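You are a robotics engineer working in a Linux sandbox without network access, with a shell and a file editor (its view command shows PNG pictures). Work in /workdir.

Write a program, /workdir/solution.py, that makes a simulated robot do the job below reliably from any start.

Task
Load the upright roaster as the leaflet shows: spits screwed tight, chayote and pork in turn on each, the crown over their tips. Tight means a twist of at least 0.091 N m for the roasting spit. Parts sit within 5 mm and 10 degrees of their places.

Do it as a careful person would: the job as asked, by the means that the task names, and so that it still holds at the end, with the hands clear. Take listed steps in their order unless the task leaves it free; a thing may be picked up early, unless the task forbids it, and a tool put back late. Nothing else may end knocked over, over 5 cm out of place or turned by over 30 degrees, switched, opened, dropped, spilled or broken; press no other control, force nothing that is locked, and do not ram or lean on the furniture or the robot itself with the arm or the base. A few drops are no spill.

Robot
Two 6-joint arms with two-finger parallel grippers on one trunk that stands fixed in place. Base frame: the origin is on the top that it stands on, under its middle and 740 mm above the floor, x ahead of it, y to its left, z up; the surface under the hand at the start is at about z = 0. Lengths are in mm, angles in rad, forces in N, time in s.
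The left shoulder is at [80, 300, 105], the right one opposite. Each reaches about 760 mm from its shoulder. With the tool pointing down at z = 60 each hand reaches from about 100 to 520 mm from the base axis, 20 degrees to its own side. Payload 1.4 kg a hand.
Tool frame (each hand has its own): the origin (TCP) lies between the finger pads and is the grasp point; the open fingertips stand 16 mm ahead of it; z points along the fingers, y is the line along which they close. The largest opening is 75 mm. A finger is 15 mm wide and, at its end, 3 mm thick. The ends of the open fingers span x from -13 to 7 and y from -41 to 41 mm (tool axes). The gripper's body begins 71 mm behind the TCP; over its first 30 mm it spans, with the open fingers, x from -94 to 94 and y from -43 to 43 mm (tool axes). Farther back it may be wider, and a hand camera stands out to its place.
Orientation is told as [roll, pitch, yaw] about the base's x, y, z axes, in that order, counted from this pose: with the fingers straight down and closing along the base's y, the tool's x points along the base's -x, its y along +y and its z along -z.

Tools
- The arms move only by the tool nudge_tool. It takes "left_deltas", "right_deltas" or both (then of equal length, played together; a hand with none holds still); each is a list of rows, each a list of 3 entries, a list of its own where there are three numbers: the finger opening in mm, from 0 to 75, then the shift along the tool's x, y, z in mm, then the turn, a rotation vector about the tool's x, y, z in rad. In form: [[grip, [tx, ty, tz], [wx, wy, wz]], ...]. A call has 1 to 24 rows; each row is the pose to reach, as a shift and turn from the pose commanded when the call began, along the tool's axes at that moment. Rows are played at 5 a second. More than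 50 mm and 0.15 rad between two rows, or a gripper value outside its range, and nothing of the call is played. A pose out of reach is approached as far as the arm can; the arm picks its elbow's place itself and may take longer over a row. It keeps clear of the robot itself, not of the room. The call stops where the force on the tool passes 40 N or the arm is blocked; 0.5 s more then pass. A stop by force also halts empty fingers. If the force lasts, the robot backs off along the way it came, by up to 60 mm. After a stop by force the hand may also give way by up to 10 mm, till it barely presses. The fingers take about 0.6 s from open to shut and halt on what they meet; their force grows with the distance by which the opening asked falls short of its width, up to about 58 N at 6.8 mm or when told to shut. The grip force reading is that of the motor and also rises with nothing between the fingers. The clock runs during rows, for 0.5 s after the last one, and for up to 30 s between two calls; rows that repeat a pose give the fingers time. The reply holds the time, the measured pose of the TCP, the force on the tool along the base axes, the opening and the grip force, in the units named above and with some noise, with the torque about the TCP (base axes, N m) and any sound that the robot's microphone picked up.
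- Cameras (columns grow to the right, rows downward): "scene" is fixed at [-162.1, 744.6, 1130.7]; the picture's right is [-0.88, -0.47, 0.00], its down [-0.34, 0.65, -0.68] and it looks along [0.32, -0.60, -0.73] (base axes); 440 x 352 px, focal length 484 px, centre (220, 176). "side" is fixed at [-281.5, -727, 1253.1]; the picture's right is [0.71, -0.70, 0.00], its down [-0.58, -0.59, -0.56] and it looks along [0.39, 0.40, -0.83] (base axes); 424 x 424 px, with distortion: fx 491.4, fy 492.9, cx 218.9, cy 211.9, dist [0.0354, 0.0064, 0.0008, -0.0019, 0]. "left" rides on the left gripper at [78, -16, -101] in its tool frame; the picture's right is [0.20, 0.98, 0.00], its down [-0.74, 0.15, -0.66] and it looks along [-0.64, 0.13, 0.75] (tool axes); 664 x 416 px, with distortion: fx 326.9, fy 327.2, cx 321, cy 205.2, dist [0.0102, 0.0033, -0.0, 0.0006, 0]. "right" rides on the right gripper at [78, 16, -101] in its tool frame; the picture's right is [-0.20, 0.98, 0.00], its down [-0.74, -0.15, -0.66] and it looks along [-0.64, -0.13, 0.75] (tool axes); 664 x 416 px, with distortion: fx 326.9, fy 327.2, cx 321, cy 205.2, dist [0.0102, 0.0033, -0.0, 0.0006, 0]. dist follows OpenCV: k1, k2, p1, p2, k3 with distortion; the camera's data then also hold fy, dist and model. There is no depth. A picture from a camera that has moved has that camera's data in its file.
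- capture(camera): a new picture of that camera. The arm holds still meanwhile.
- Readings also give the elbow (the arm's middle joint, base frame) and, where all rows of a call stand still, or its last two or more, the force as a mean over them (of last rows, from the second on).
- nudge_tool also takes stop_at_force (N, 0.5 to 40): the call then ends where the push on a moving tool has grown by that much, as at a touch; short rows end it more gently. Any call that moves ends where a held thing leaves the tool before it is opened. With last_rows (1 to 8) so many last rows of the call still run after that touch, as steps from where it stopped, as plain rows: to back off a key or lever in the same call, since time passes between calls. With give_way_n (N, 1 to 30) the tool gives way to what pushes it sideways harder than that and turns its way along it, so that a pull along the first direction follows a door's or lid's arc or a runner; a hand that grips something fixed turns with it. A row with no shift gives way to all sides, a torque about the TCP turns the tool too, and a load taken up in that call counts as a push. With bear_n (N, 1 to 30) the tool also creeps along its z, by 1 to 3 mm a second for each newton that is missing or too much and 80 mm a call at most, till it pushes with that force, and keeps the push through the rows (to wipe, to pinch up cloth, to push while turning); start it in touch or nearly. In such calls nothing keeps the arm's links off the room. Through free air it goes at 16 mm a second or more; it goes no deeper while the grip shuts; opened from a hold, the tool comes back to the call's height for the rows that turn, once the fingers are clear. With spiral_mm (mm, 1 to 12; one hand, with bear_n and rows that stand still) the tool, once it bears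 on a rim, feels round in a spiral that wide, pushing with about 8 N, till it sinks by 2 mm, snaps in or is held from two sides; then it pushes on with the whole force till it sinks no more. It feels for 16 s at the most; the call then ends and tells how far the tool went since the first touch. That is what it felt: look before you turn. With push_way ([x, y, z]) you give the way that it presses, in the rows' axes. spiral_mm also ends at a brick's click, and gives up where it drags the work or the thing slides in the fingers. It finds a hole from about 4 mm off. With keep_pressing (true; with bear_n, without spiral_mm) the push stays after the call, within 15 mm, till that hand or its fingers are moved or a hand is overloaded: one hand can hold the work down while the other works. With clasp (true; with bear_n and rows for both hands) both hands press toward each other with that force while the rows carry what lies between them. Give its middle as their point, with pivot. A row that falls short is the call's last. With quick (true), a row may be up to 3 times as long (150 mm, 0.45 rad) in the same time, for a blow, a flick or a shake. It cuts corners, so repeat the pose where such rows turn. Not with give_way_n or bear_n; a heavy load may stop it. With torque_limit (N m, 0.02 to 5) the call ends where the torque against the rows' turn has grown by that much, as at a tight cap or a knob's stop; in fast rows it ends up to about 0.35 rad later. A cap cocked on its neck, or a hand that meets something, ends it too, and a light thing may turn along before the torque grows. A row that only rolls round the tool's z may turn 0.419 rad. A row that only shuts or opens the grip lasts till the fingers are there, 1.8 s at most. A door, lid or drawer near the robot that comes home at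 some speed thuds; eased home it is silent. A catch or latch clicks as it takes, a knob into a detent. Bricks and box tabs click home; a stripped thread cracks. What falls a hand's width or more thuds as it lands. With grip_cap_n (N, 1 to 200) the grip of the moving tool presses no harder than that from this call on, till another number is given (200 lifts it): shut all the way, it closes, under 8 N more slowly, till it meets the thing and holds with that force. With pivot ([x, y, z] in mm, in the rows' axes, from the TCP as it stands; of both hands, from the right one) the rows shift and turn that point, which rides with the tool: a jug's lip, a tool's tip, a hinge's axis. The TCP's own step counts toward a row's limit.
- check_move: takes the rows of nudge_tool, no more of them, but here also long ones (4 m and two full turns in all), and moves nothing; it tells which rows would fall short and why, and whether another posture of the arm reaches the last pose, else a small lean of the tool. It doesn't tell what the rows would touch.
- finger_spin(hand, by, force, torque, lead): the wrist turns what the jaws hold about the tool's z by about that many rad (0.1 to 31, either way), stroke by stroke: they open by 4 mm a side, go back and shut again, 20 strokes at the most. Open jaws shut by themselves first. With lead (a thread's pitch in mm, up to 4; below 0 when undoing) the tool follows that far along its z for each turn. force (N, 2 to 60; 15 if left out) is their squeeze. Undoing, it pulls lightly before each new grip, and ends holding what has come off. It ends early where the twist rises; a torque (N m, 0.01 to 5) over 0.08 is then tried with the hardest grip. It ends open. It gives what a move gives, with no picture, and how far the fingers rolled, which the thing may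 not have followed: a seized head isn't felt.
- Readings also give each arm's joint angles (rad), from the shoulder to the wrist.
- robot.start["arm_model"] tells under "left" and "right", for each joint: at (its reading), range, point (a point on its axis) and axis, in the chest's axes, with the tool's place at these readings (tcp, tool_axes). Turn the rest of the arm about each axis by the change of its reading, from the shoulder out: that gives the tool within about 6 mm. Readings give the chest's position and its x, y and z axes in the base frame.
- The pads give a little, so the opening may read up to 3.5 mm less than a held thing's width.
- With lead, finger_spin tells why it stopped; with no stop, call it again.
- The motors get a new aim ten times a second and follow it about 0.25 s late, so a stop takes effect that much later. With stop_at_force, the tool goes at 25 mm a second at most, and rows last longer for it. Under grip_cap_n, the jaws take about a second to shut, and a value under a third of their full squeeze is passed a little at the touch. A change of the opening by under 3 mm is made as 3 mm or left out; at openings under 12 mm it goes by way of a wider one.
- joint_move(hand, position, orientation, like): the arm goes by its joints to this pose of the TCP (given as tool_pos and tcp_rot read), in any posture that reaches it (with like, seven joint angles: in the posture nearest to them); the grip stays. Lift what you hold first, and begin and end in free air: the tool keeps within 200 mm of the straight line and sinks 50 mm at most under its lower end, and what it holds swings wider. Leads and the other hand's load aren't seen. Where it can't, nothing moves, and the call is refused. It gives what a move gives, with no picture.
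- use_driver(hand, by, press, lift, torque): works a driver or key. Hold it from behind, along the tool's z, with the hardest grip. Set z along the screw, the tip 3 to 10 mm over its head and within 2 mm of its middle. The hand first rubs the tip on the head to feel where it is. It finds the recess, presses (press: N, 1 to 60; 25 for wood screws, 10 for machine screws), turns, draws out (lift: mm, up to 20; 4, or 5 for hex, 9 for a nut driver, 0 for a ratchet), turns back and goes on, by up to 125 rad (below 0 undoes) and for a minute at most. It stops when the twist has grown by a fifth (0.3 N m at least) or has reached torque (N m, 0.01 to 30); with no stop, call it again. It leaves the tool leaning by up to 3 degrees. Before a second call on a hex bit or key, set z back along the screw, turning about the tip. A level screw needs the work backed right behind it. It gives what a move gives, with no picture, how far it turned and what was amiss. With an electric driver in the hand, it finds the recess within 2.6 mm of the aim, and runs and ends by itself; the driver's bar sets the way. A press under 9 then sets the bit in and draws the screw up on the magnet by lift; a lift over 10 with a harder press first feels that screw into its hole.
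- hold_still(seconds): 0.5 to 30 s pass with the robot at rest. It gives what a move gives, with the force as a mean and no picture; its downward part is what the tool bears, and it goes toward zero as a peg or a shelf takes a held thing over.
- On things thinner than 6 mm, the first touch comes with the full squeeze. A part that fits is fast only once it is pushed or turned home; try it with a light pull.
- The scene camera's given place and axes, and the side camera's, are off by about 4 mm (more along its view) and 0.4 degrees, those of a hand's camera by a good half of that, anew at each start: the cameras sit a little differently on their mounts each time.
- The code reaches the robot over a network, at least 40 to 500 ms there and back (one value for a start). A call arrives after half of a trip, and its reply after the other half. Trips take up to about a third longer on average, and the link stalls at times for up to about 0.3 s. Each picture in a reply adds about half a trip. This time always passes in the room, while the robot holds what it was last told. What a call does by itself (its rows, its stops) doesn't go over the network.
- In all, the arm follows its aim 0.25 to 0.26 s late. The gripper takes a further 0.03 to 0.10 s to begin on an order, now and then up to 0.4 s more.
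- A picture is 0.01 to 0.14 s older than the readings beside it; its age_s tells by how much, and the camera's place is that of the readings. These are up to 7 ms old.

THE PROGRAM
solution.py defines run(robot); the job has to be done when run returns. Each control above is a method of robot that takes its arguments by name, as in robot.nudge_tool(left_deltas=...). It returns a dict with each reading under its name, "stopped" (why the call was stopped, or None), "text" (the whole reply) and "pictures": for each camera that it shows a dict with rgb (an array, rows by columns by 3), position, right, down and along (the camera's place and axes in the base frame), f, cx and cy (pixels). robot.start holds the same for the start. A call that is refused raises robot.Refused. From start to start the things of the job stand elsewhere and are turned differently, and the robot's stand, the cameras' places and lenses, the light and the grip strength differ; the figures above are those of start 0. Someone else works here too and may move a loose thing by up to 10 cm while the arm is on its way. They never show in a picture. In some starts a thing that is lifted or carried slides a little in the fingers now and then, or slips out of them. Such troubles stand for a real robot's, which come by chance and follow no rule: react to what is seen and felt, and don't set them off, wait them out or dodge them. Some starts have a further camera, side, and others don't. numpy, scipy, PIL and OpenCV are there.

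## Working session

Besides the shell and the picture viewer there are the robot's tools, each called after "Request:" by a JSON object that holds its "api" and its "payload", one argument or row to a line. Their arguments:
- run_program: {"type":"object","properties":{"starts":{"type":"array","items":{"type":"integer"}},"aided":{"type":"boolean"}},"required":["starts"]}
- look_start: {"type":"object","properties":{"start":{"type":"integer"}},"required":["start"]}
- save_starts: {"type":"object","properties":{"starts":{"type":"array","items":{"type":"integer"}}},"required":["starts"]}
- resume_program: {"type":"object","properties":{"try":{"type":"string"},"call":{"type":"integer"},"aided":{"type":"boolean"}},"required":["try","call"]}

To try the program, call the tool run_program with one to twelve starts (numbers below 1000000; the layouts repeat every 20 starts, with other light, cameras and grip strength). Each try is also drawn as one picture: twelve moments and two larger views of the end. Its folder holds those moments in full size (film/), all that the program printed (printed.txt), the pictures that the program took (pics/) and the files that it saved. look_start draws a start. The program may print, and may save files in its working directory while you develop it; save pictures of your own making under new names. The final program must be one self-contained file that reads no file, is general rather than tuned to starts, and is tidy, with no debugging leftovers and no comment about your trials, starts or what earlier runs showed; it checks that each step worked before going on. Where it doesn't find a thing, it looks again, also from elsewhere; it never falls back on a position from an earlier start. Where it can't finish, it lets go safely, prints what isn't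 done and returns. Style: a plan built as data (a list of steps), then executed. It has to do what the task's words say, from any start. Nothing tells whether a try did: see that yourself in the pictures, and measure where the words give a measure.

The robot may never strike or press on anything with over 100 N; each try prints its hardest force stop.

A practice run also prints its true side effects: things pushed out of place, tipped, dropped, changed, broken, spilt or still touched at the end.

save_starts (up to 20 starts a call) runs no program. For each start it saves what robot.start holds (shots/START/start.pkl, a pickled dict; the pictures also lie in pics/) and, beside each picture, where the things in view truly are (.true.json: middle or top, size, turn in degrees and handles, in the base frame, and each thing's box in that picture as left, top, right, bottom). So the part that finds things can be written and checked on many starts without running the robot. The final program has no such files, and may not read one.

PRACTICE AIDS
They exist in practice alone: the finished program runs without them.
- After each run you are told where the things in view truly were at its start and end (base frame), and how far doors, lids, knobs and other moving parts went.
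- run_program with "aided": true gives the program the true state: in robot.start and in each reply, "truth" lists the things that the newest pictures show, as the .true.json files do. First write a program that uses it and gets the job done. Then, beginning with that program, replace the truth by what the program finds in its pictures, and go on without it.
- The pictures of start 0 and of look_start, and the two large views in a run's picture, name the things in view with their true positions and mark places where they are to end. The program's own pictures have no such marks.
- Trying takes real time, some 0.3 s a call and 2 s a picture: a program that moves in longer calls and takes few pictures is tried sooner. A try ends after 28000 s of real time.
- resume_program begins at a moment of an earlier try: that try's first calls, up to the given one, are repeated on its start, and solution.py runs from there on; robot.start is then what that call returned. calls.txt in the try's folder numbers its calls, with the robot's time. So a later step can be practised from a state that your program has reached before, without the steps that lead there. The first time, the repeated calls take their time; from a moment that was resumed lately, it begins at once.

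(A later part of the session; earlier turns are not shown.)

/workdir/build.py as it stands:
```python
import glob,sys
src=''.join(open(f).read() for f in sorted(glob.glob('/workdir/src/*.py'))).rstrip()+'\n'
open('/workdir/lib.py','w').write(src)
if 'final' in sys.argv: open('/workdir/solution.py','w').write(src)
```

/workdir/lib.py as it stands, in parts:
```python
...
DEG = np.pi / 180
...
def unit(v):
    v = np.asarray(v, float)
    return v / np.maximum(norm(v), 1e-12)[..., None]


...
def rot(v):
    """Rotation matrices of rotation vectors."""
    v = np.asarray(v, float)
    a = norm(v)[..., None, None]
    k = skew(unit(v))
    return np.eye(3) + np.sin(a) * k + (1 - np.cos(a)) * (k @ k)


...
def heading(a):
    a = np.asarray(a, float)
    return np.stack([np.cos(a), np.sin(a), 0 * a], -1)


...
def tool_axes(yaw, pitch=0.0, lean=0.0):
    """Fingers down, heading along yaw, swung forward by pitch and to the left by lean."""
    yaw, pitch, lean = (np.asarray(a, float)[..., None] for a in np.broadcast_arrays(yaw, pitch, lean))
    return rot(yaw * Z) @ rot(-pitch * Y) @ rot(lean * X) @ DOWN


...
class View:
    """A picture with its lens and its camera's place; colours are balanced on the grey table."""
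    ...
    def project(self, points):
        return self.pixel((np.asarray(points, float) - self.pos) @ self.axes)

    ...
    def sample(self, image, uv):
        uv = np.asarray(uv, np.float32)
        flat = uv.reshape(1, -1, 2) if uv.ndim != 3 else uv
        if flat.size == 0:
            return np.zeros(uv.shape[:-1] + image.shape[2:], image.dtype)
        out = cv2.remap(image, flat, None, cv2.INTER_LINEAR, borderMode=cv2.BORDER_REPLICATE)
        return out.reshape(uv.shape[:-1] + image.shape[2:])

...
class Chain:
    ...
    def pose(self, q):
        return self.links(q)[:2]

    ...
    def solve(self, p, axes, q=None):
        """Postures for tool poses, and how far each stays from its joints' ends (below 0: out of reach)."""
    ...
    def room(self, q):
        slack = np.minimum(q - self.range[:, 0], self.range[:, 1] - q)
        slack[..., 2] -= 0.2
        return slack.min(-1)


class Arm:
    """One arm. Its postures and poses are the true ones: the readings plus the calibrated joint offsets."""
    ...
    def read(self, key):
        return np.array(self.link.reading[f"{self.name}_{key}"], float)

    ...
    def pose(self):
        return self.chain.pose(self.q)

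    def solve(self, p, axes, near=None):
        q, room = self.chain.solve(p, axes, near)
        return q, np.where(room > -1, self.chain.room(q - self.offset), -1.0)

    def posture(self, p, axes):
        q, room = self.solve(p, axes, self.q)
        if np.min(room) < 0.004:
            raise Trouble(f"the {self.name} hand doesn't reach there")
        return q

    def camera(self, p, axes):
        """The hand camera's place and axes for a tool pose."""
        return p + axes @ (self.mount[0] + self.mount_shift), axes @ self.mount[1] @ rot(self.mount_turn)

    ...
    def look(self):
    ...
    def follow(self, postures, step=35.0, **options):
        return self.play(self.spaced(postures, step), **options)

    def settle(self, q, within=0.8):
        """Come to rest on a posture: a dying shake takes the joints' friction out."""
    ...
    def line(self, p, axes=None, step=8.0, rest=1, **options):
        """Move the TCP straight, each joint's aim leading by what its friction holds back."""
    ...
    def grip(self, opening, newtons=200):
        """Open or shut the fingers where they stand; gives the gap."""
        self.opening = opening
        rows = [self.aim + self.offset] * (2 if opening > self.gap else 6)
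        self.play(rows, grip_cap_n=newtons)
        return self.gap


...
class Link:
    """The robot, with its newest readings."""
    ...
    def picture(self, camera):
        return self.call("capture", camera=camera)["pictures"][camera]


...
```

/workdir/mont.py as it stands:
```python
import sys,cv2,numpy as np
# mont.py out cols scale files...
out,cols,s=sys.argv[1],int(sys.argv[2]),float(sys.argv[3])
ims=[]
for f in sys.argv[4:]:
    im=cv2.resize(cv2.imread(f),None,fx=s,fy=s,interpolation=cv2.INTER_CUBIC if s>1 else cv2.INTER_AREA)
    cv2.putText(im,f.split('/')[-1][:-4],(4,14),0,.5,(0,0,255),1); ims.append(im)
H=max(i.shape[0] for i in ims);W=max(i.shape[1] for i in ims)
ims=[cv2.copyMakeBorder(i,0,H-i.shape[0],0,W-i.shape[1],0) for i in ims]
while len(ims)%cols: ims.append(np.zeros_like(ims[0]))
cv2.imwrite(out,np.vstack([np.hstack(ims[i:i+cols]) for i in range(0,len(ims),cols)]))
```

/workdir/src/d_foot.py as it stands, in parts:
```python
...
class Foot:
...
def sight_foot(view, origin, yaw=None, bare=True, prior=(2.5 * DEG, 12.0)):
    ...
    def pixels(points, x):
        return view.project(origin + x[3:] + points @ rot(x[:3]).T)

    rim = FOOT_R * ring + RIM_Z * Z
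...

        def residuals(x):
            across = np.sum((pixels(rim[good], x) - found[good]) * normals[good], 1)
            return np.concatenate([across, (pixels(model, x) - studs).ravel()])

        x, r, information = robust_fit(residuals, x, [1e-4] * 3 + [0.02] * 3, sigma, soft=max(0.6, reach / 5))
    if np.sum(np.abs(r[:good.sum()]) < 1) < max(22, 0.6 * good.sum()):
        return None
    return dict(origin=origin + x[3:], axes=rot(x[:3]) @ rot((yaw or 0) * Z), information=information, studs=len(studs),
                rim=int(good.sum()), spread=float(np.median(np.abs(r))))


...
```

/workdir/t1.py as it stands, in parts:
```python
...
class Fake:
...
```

```bash
cd /workdir && python3 - <<'E'
s=open('src/d_foot.py').read()
s=s.replace("""        return view.project(origin + x[3:] + points @ rot(x[:3]).T)
""","""        return view.project(origin + x[3:] + points @ rot(x[:3] * [1, 1, 0]).T)
""")
s=s.replace("(pixels(model, x) - studs).ravel()","(pixels(model @ rot(x[2] * Z).T, x) - studs).ravel()")
s=s.replace("axes=rot(x[:3]) @ rot((yaw or 0) * Z)","axes=rot(x[:3] * [1, 1, 0]) @ rot((x[2] + (yaw or 0)) * Z)")
open('src/d_foot.py','w').write(s)
E
python3 build.py; python3 t1.py
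```

```text
time 0.04712907199201913
003_start5 left found 29 28 29 gain [0.91 1.01 1.09] [0.01 0.   0.01] spread 0.09647108795246764
   28 [-0.63  0.42  0.32  0.51 -1.71  0.07] [ 0.26  0.17 -0.04] [-0.25 -0.08  0.11] [ 0.3  -3.53] -0.5 0.96
   14 [-0.53  0.32  0.46  0.44 -1.68  0.08] [0.27 0.18 0.02] [-0.24 -0.06  0.07] [-0.26 -3.55] -0.5 0.97
   14 [-0.43  0.48  0.17  0.57 -1.71 -0.05] [0.09 0.13 0.09] [-0.2  -0.02  0.05] [-0.72 -4.87] -0.6 0.93
time 0.047164226400441135
003_start5 right found 29 26 29 gain [1.   0.99 1.01] [0. 0. 0.] spread 0.07282408666790233
   26 [ 0.53  0.27 -0.7  -1.42 -0.17 -0.81] [ 2.83 -0.94 -0.07] [-0.19  0.04  0.03] [7.33 3.22] 1.2 0.73
   13 [ 0.41  0.12 -0.55 -1.41 -0.13 -0.65] [ 2.9  -0.93 -0.09] [-0.17  0.05  0.02] [7.57 2.14] 0.9 0.73
   13 [ 0.38  0.4  -0.89 -1.4  -0.19 -1.02] [ 2.63 -0.98  0.15] [-0.14  0.01  0.07] [8.38 2.96] 1.2 0.68
time 0.04557928545721646
003_start4 left found 29 29 29 gain [0.96 1.01 1.04] [0.01 0.   0.01] spread 0.11185583957394223
   29 [-0.05  0.22 -0.09 -0.3   0.32  0.77] [0.33 1.2  1.25] [-0.21  0.02  0.11] [ 3.59 -1.11] -0.1 0.75
   15 [-0.04  0.02  0.1  -0.36  0.34  0.78] [0.1  1.27 1.34] [-0.16  0.04  0.05] [ 3.13 -0.91] -0.0 0.80
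   14 [ 0.06  0.37 -0.26 -0.25  0.3   0.68] [0.27 1.27 1.39] [-0.23  0.05  0.09] [ 3.75 -1.89] -0.3 0.69
time 0.04756929134500438
003_start4 right found 29 28 29 gain [0.98 1.   1.02] [0.01 0.   0.01] spread 0.08990923017805551
   28 [-0.24  0.01  0.9  -0.68 -1.49  0.89] [ 0.41 -1.9  -2.08] [-0.16  0.07 -0.02] [-0.55  3.77] 1.2 0.77
   14 [-0.24  0.26  0.56 -0.56 -1.47  1.14] [ 0.4  -2.03 -1.98] [-0.18  0.03 -0.05] [0.18 4.34] 0.8 0.78
   14 [-0.15 -0.28  1.14 -0.65 -1.51  0.84] [-0.1  -2.24 -1.25] [-0.12  0.06 -0.03] [-1.36  3.88] 1.5 0.70
time 0.044372459937786234
003_start11 left found 29 27 29 gain [0.95 1.   1.06] [0.01 0.   0.01] spread 0.0887658352775426
   27 [-0.57  0.6  -0.04  1.92 -1.69 -0.42] [-4.46  1.34  5.7 ] [ 0.14 -0.08 -0.03] [-5.24 -2.35] -0.4 0.89
   14 [-0.5   0.47  0.1   1.9  -1.67 -0.46] [-4.33  1.23  5.88] [ 0.13 -0.01 -0.09] [-5.81 -2.1 ] -0.4 0.83
   13 [-0.57  0.65 -0.16  1.98 -1.66 -0.48] [-4.36  1.37  5.92] [ 0.13 -0.06 -0.09] [-5.08 -2.56] -0.5 0.95
time 0.057040568055777716
003_start11 right found 29 28 29 gain [0.97 1.01 1.03] [0.01 0.   0.01] spread 0.08504780006855335
   28 [ 0.41  0.62 -0.49  0.12 -0.73 -5.26] [-2.57  0.85  4.56] [-0.29  0.29  0.  ] [-0.4   2.25] 1.2 1.00
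   14 [ 0.2   0.5  -0.49  0.16 -0.73 -5.05] [-2.8   0.57  5.01] [-0.25  0.29 -0.05] [0.81 1.01] 0.9 1.00
   14 [ 0.23  0.67 -0.65  0.19 -0.71 -5.23] [-3.02  0.54  5.18] [-0.25  0.25 -0.01] [1.27 1.33] 0.8 0.98[ WARN:0@23.820] global loadsave.cpp:1063 imwrite_ Unsupported depth image for selected encoder is fallbacked to CV_8U.
```

```bash
cd /workdir
python3 mont.py v/a.png 2 2 shots/0/pics/*scene.png shots/5/pics/*scene.png shots/11/pics/*scene.png shots/7/pics/*scene.png; python3 - <<'E'
import json,glob,pickle
for s in (0,5):
    st=pickle.load(open(f'/workdir/shots/{s}/start.pkl','rb'))
    print(st.keys())
    f=glob.glob(f'/workdir/shots/{s}/pics/*scene.true.json')[0]
    d=json.load(open(f))
    d=d if isinstance(d,list) else d.get('things',d)
    for t in d: print({k:v for k,v in t.items() if k!='box'})
    break
E
```

```text
dict_keys(['stopped', 'text', 'time', 'left_tool_pos', 'left_tcp_rot', 'left_wrist_force', 'left_ft_torque', 'left_finger_gap', 'left_finger_force', 'left_joint angles', 'left_elbow', 'right_tool_pos', 'right_tcp_rot', 'right_wrist_force', 'right_ft_torque', 'right_finger_gap', 'right_finger_force', 'right_joint angles', 'right_elbow', 'chest position', 'chest axes', 'pictures', 'arm_model'])
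{'name': 'roaster foot', 'centre': [337.0, -151.0, 11.0], 'size': [196.0, 196.0, 22.0], 'yaw': -86.0, 'tilt': 0, 'foot_top_z': [0.0, 22.0]}
{'name': 'chayote round', 'centre': [229.0, 289.0, 16.0], 'size': [41.0, 39.0, 17.0], 'yaw': 97.0, 'tilt': 22, 'foot_top_z': [-1.0, 32.0]}
{'name': 'pork round', 'centre': [230.0, -384.0, 19.0], 'size': [41.0, 39.0, 17.0], 'yaw': -176.0, 'tilt': 0, 'foot_top_z': [10.0, 27.0]}
{'name': 'chayote round', 'centre': [292.0, 259.0, 19.0], 'size': [41.0, 39.0, 17.0], 'yaw': -178.0, 'tilt': 0, 'foot_top_z': [10.0, 27.0]}
{'name': 'pork round', 'centre': [348.0, -377.0, 19.0], 'size': [41.0, 39.0, 17.0], 'yaw': -114.0, 'tilt': 0, 'foot_top_z': [10.0, 27.0]}
{'name': 'chayote round', 'centre': [185.0, 215.0, 15.0], 'size': [41.0, 39.0, 17.0], 'yaw': 36.0, 'tilt': 18, 'foot_top_z': [-2.0, 31.0]}
{'name': 'pork round', 'centre': [296.0, -528.0, 19.0], 'size': [41.0, 39.0, 17.0], 'yaw': 178.0, 'tilt': 0, 'foot_top_z': [10.0, 27.0]}
{'name': 'chayote round', 'centre': [289.0, 1.0, 19.0], 'size': [41.0, 39.0, 17.0], 'yaw': -79.0, 'tilt': 0, 'foot_top_z': [10.0, 27.0]}
{'name': 'pork round', 'centre': [324.0, -440.0, 19.0], 'size': [41.0, 39.0, 17.0], 'yaw': -90.0, 'tilt': 0, 'foot_top_z': [10.0, 27.0]}
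{'name': 'chayote round', 'centre': [214.0, -7.0, 16.0], 'size': [41.0, 39.0, 17.0], 'yaw': -135.0, 'tilt': 24, 'foot_top_z': [-3.0, 35.0]}
{'name': 'pork round', 'centre': [174.0, -543.0, 9.0], 'size': [41.0, 39.0, 17.0], 'yaw': 22.0, 'tilt': 0, 'foot_top_z': [0.0, 17.0]}
{'name': 'chayote round', 'centre': [150.0, 80.0, 9.0], 'size': [41.0, 39.0, 17.0], 'yaw': 163.0, 'tilt': 0, 'foot_top_z': [0.0, 17.0]}
{'name': 'pork round', 'centre': [355.0, -530.0, 19.0], 'size': [41.0, 39.0, 17.0], 'yaw': 178.0, 'tilt': 0, 'foot_top_z': [10.0, 27.0]}
{'name': 'roaster crown', 'centre': [474.0, -480.0, 25.0], 'size': [114.0, 102.0, 30.0], 'yaw': -126.0, 'tilt': 0, 'foot_top_z': [10.0, 40.0]}
{'name': 'roasting spit', 'centre': [357.0, 283.0, 14.0], 'size': [28.0, 28.0, 112.0], 'yaw': -21.0, 'tilt': 90, 'foot_top_z': [-3.0, 31.0]}
{'name': 'roasting spit', 'centre': [495.0, 244.0, 19.0], 'size': [28.0, 28.0, 112.0], 'yaw': 88.0, 'tilt': 98, 'foot_top_z': [-9.0, 46.0]}
```

View /workdir/v/a.png

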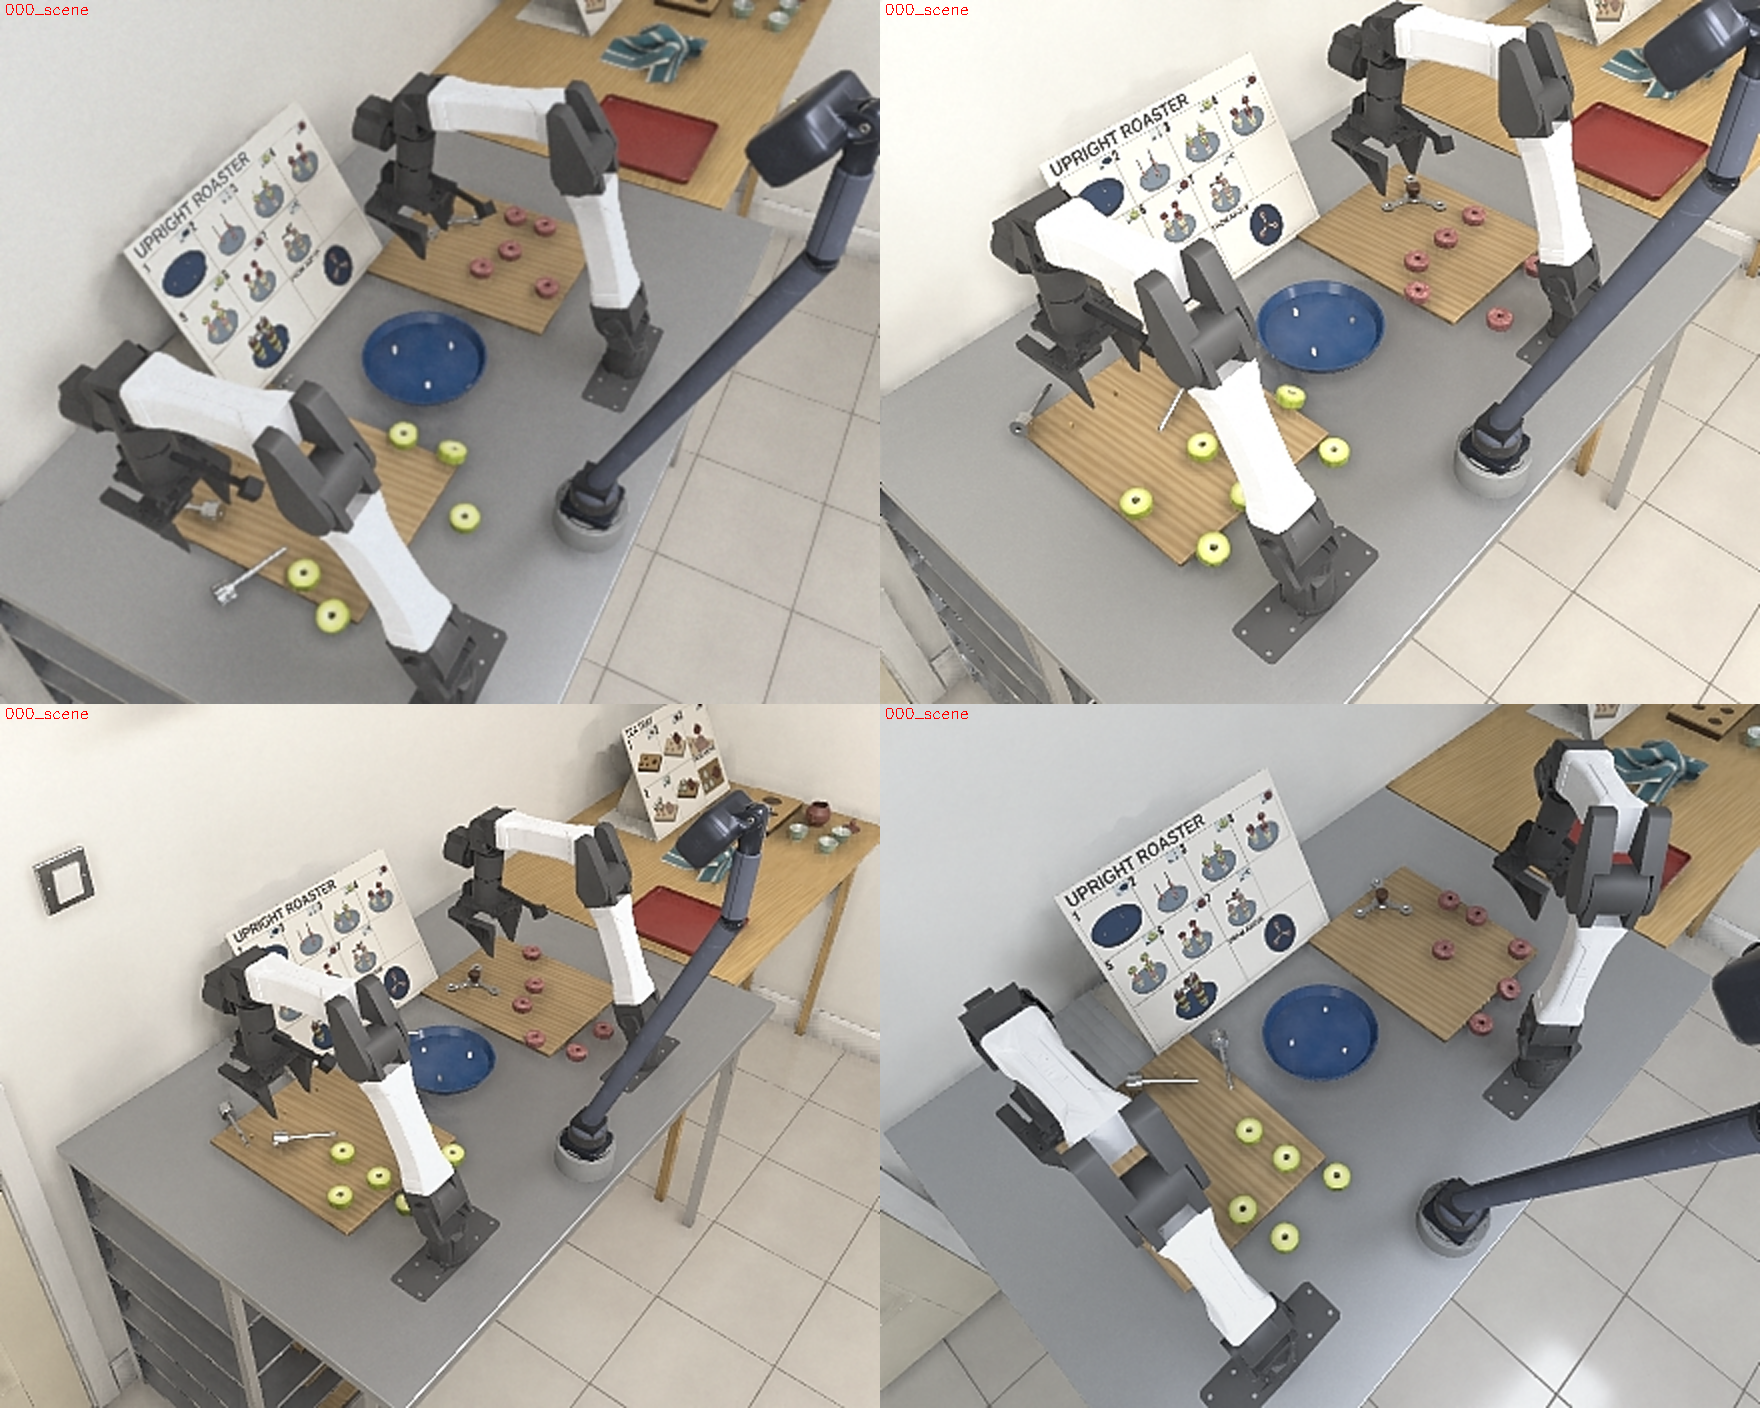

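```bash
cd /workdir && cat > t5.py <<'E'
from t1 import *
import json,glob
D={7:((880,704),[(1056,893),(1267,768),(1329,927),(1152,1056)]),0:((0,0),[(124,250),(295,101),(387,243),None]),5:((880,0),[(1039,157),(1251,54),(1320,218),None]),11:((0,704),[(225,938),(385,850),(437,975),None])}
for s,(o,C) in D.items():
    st=pickle.load(open(f'shots/{s}/start.pkl','rb')); v=View(st['pictures']['scene'])
    f=json.load(open(glob.glob(f'shots/{s}/pics/*scene.true.json')[0])); f=f if isinstance(f,list) else f['things']
    def pts(x):
        c=np.r_[x[:2],0]; a=heading(x[2]); b=heading(x[2]+np.pi/2); up=a*np.sin(x[5])+Z*np.cos(x[5])
        return np.array([c+b*x[3]+up*x[4],c-b*x[3]+up*x[4],c-b*x[3],c+b*x[3]])
    def r(x):
        P=v.project(pts(x)); return np.concatenate([P[i]-((np.array(c)-o+.5)/2-.5) for i,c in enumerate(C) if c]+[[(x[5]-.3)*.5]])
    x=least_squares(r,[530,0,0,200,280,.3]).x
    print(s,x[:2],x[2]/DEG,x[3:5],x[5]/DEG,np.abs(r(x)).max(),f[0]['centre'],f[0]['yaw'], 'rel',(np.r_[x[:2],0]-f[0]['centre'])@rot(x[2]*Z))
for s in range(20):
    f=json.load(open(glob.glob(f'shots/{s}/pics/*scene.true.json')[0])); f=f if isinstance(f,list) else f['things']
    st=pickle.load(open(f'shots/{s}/start.pkl','rb'))
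    ft=[t for t in f if t['name']=='roaster foot'][0]
    sp={}
    for g in glob.glob(f'shots/{s}/pics/*.true.json'):
        d=json.load(open(g)); d=d if isinstance(d,list) else d['things']
        for t in d:
            if 'spit' in t['name']: sp[tuple(t['centre'])]=(t['yaw'],t['tilt'])
    print(s,ft['centre'][:2],ft['yaw'],[(int(k[0]),int(k[1]),int(k[2]),int(a),b) for k,(a,b) in sp.items()], np.array(st['pictures']['scene']['position']))
E
python3 t5.py
```

```text
7 [528.19 -88.96] -1.5522346004763672 [205.35 303.12] 27.897573411454715 1.1987603038913903 [361.0, -103.0, 11.0] 94.0 rel [166.75  18.56 -11.  ]
0 [ 538.45 -157.19] -0.2644323890819206 [210.87 291.34] 34.42156325845139 0.15038480627174236 [337.0, -151.0, 11.0] -86.0 rel [201.47  -5.26 -11.  ]
5 [550.03 -71.39] -2.8481232523973334 [209.15 300.31] 31.898515207609854 0.12836705843513727 [344.0, -45.0, 11.0] -90.0 rel [207.09 -16.12 -11.  ]
11 [547.49 -45.3 ] -0.42967716007573514 [213.16 285.99] 28.861013678152077 0.1018598570734364 [344.0, -45.0, 11.0] -90.0 rel [203.49   1.23 -11.  ]
0 [337.0, -151.0] -86.0 [(357, 283, 14, -21, 90), (495, 244, 19, 88, 98)] [-162.1  744.6 1130.7]
1 [349.0, 18.0] -90.0 [(457, 370, 20, 71, 97), (387, 405, 20, 49, 97), (496, 49, 10, -111, 97)] [ -21.  -561.4  865.2]
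2 [387.0, 46.0] -176.0 [(340, 481, 15, 128, 103), (371, 336, 20, 81, 97)] [-553.4  862.3  862.8]
3 [335.0, -100.0] -91.0 [(446, 181, 20, 83, 97), (357, 309, 20, 93, 97)] [ -330.1 -1004.8   896.8]
4 [344.0, 55.0] -90.0 [(533, 296, 17, -1, 101), (400, 367, 20, 2, 97)] [-432.6  809.8 1020.8]
5 [344.0, -45.0] -90.0 [(540, 341, 15, -17, 103), (395, 205, 20, 171, 97)] [-361.8  754.9 1043.7]
6 [338.0, -52.0] -97.0 [(376, 231, 20, 90, 97), (417, 298, 20, 92, 97)] [-306.5  663.7 1087.3]
7 [361.0, -103.0] 94.0 [(519, 246, 17, 3, 101), (475, 142, 20, 169, 97)] [-79.2 350.9 939.3]
8 [365.0, -171.0] -176.0 [(417, 273, 16, 90, 103), (513, 112, 14, -55, 90)] [ -601.8 -1193.2  1216.8]
9 [344.0, -145.0] -90.0 [(519, 173, 18, 16, 100), (360, 347, 10, 144, 97)] [-153.5  536.9  869.6]
10 [339.0, 195.0] 11.0 [(416, 620, 14, -97, 90), (289, 502, 20, 136, 97)] [-346.   866.6  726.1]
11 [344.0, -45.0] -90.0 [(514, 330, 14, 160, 90), (396, 273, 20, -165, 97)] [-536.6 1055.3 1202.7]
12 [344.0, 155.0] -90.0 [(438, 518, 20, 109, 97), (384, 560, 20, 79, 97)] [-433.3 1209.6 1383.5]
13 [392.0, 58.0] 94.0 [(392, 447, 20, 108, 97), (534, 476, 15, 11, 103)] [-57.5 554.4 990.5]
14 [355.0, -252.0] -91.0 [(447, 170, 20, 59, 97), (539, 104, 15, -23, 103)] [  366.8 -1223.3  1009.2]
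15 [398.0, -258.0] -87.0 [(404, 173, 14, -50, 90), (339, 35, 20, 109, 97)] [-175.5  395.8  888.2]
16 [351.0, -49.0] -95.0 [(457, 255, 20, 86, 97), (396, 273, 20, 112, 97)] [-367.1  851.4  864.3]
17 [389.0, -105.0] 8.0 [(371, 268, 20, 124, 97), (501, 225, 18, -10, 99)] [  47.7 -948.2 1219.4]
18 [344.0, -145.0] -90.0 [(493, 253, 18, 50, 99), (379, 214, 20, 39, 97)] [ -457.4 -1073.2   853.1]
19 [363.0, -47.0] -23.0 [(430, 351, 19, 111, 98), (415, 266, 20, -144, 97)] [-510.6 -912.9  848.2]
```

```bash
cd /workdir
cat > exp.py <<'E'
"""helpers for experiments"""
import pickle,sys,time
from lib import *
np.set_printoptions(precision=2,suppress=True,linewidth=170)
class Rec:
    def __init__(s,robot):
        s.r=robot; s.start=robot.start; s.Refused=robot.Refused; s.log=[('start',{},robot.start)]
    def __getattr__(s,n):
        def f(**k):
            o=getattr(s.r,n)(**k); s.log.append((n,k,o)); return o
        return f
    def save(s): pickle.dump(s.log,open('log.pkl','wb'))
def show(arm,tag=''):
    p,a=arm.pose(); r=arm.link.reading
    print(tag,'t%.0f'%r['time'],'p',p,'F',arm.force,'T',arm.read('ft_torque'),'gap',arm.gap,arm.read('finger_force'),r['stopped'] or '')
def guarded(f):
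    def run(robot):
        rb=Rec(robot)
        try: f(rb)
        except Exception:
            import traceback; traceback.print_exc(file=sys.stdout)
        rb.save()
    return run
E
cat > solution.py <<'E'
import sys; sys.path.insert(0,'/workdir')
from exp import *
@guarded
def run(robot):
    link=Link(robot); L,R=Arm(link,'left'),Arm(link,'right')
    q=L.posture(np.array([300,200,130.]),tool_axes(0)); L.settle(q)
    rng=np.random.default_rng(0); n=4000
    ax=tool_axes(rng.uniform(.8,2.2,n),rng.uniform(0,1.2,n),rng.uniform(-.3,.3,n))
    cp,ca=R.camera(np.zeros(3),ax)
    d=ca@unit([0,-.25,1]); tgt=np.array([330,200,230.]); cam=np.array([330,-200,230.])
    p=cam-cp; qq,room=R.solve(p,ax); sc=np.where((room>.05)&(p[:,2]>110),d@unit(tgt-cam),-1); i=sc.argmax(); print(sc[i],p[i])
    R.follow([qq[i]]); R.settle(qq[i])
    for j6 in (0,90,-90,45):
        q2=q.copy(); q2[5]+=j6*DEG
        if L.chain.room(q2)<0: q2[5]=np.clip(q2[5],-2,2)
        L.follow([q2]); L.settle(q2); show(L); R.look(); link.picture('scene')
    L.grip(0); R.look()
E

```

```text
(no output)
```

Request:
{"api": "run_program", "payload": {
  "starts": [4]
}}

```text
start 4: the program ran to its end; ended at 59 s after 31 calls; force stops 0; side effects: none; picture: runs/007_start4/film.png
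truly, at the start (base frame, mm): roaster foot middle [344.0, 55.0, 11.0], turned -90.0 degrees; chayote round middle [244.0, 430.0, 19.0], turned -90.0 degrees; pork round middle [262.0, -122.0, 19.0], turned -23.0 degrees; chayote round middle [307.0, 433.0, 19.0], turned 28.0 degrees; pork round middle [324.0, -160.0, 19.0], turned -90.0 degrees; chayote round middle [167.0, 191.0, 9.0], turned -58.0 degrees; pork round middle [189.0, -156.0, 15.0], turned -58.0 degrees; chayote round middle [148.0, 299.0, 9.0], turned -25.0 degrees; pork round middle [324.0, -240.0, 19.0], turned -90.0 degrees; chayote round middle [176.0, 460.0, 9.0], turned -155.0 degrees; pork round middle [184.0, -256.0, 14.0], turned -8.0 degrees; chayote round middle [256.0, 235.0, 19.0], turned -130.0 degrees; pork round middle [390.0, -333.0, 19.0], turned -123.0 degrees; roaster crown middle [422.0, -167.0, 25.0], turned -96.0 degrees; roasting spit middle [533.0, 296.0, 17.0], turned -1.0 degrees; roasting spit middle [400.0, 367.0, 20.0], turned 2.0 degrees
truly, at the end (base frame, mm): roaster foot middle [344.0, 55.0, 11.0], turned -90.0 degrees; chayote round middle [244.0, 430.0, 19.0], turned -90.0 degrees; pork round middle [262.0, -122.0, 19.0], turned -23.0 degrees; chayote round middle [307.0, 433.0, 19.0], turned 28.0 degrees; pork round middle [324.0, -160.0, 19.0], turned -90.0 degrees; chayote round middle [167.0, 191.0, 9.0], turned -58.0 degrees; pork round middle [189.0, -156.0, 15.0], turned -58.0 degrees; chayote round middle [148.0, 299.0, 9.0], turned -25.0 degrees; pork round middle [324.0, -240.0, 19.0], turned -90.0 degrees; chayote round middle [176.0, 460.0, 9.0], turned -155.0 degrees; pork round middle [184.0, -256.0, 14.0], turned -8.0 degrees; chayote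 round middle [256.0, 235.0, 19.0], turned -130.0 degrees; pork round middle [390.0, -333.0, 19.0], turned -123.0 degrees; roaster crown middle [422.0, -167.0, 25.0], turned -96.0 degrees; roasting spit middle [533.0, 296.0, 17.0], turned -1.0 degrees; roasting spit middle [400.0, 367.0, 20.0], turned 2.0 degrees
0.9999834860046303 [337.39 -73.87 254.36]
 t21 p [300.3 200.7 129.9] F [ 2.2 -1.2  1.3] T [ 0.02  0.02 -0.03] gap 74.9 0.1 
 t32 p [344.8 156.6 130.1] F [-1.4  0.5 -0.9] T [-0.03 -0.02  0.03] gap 74.9 0.0 
 t44 p [344.1 243.7 129.3] F [-2.3  1.4 -0.9] T [-0.04  0.02  0.03] gap 74.9 0.0 
 t56 p [313.1 169.8 130.5] F [-2.6  1.9 -1.4] T [-0.01  0.01 -0.03] gap 74.9 0.1
```

```bash
cd /workdir && cat > t6.py <<'E'
from t1 import *
L=pickle.load(open('runs/007_start4/log.pkl','rb')); rb=Fake(L[0][2]); link=Link(rb); A,B=Arm(link,'left'),Arm(link,'right')
A.offset=np.array([-0.05,0.22,-0.09,-0.3,0.32,0.77])*DEG; B.offset=np.array([-0.24,0.01,0.9,-0.68,-1.49,0.89])*DEG; B.mount_shift=np.array([0.41,-1.9,-2.08])
ims=[]
for n,k,o in L[1:]:
    if n=='capture' and k['camera']=='right':
        rb.o=o; v=B.look(); p,a=A.pose()
        side=abs(a[:,1]@unit(p-v.pos))>.8
        g=np.mgrid[-320:30:.4,-130:130:.4]; G=np.stack([g[1],0*g[0],g[0]] if side else [0*g[0]-20,g[1],g[0]],-1)
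        im=np.clip(v.sample(v.raw,v.project(p+G@a.T))*1.5,0,255).astype(np.uint8)[...,::-1].copy()
        for z in range(-300,30,20):
            y=int((z+320)/.4); cv2.line(im,(0,y),(650,y),(0,255,0) if z%100 else (0,0,255),1) if z%20==0 else 0; cv2.putText(im,str(z),(0,y),0,.4,(255,0,0))
        for x in range(-120,130,20):
            u=int((x+130)/.4); cv2.line(im,(u,0),(u,875),(0,255,0) if x else (0,0,255),1); cv2.putText(im,str(x),(u,870),0,.4,(255,0,0))
        ims.append(im)
    elif 'left_tool_pos' in o: link.reading.update(o)
cv2.imwrite('v/a.png',np.hstack(ims[:3]))
E
python3 t6.py
```

```text
(no output)
```

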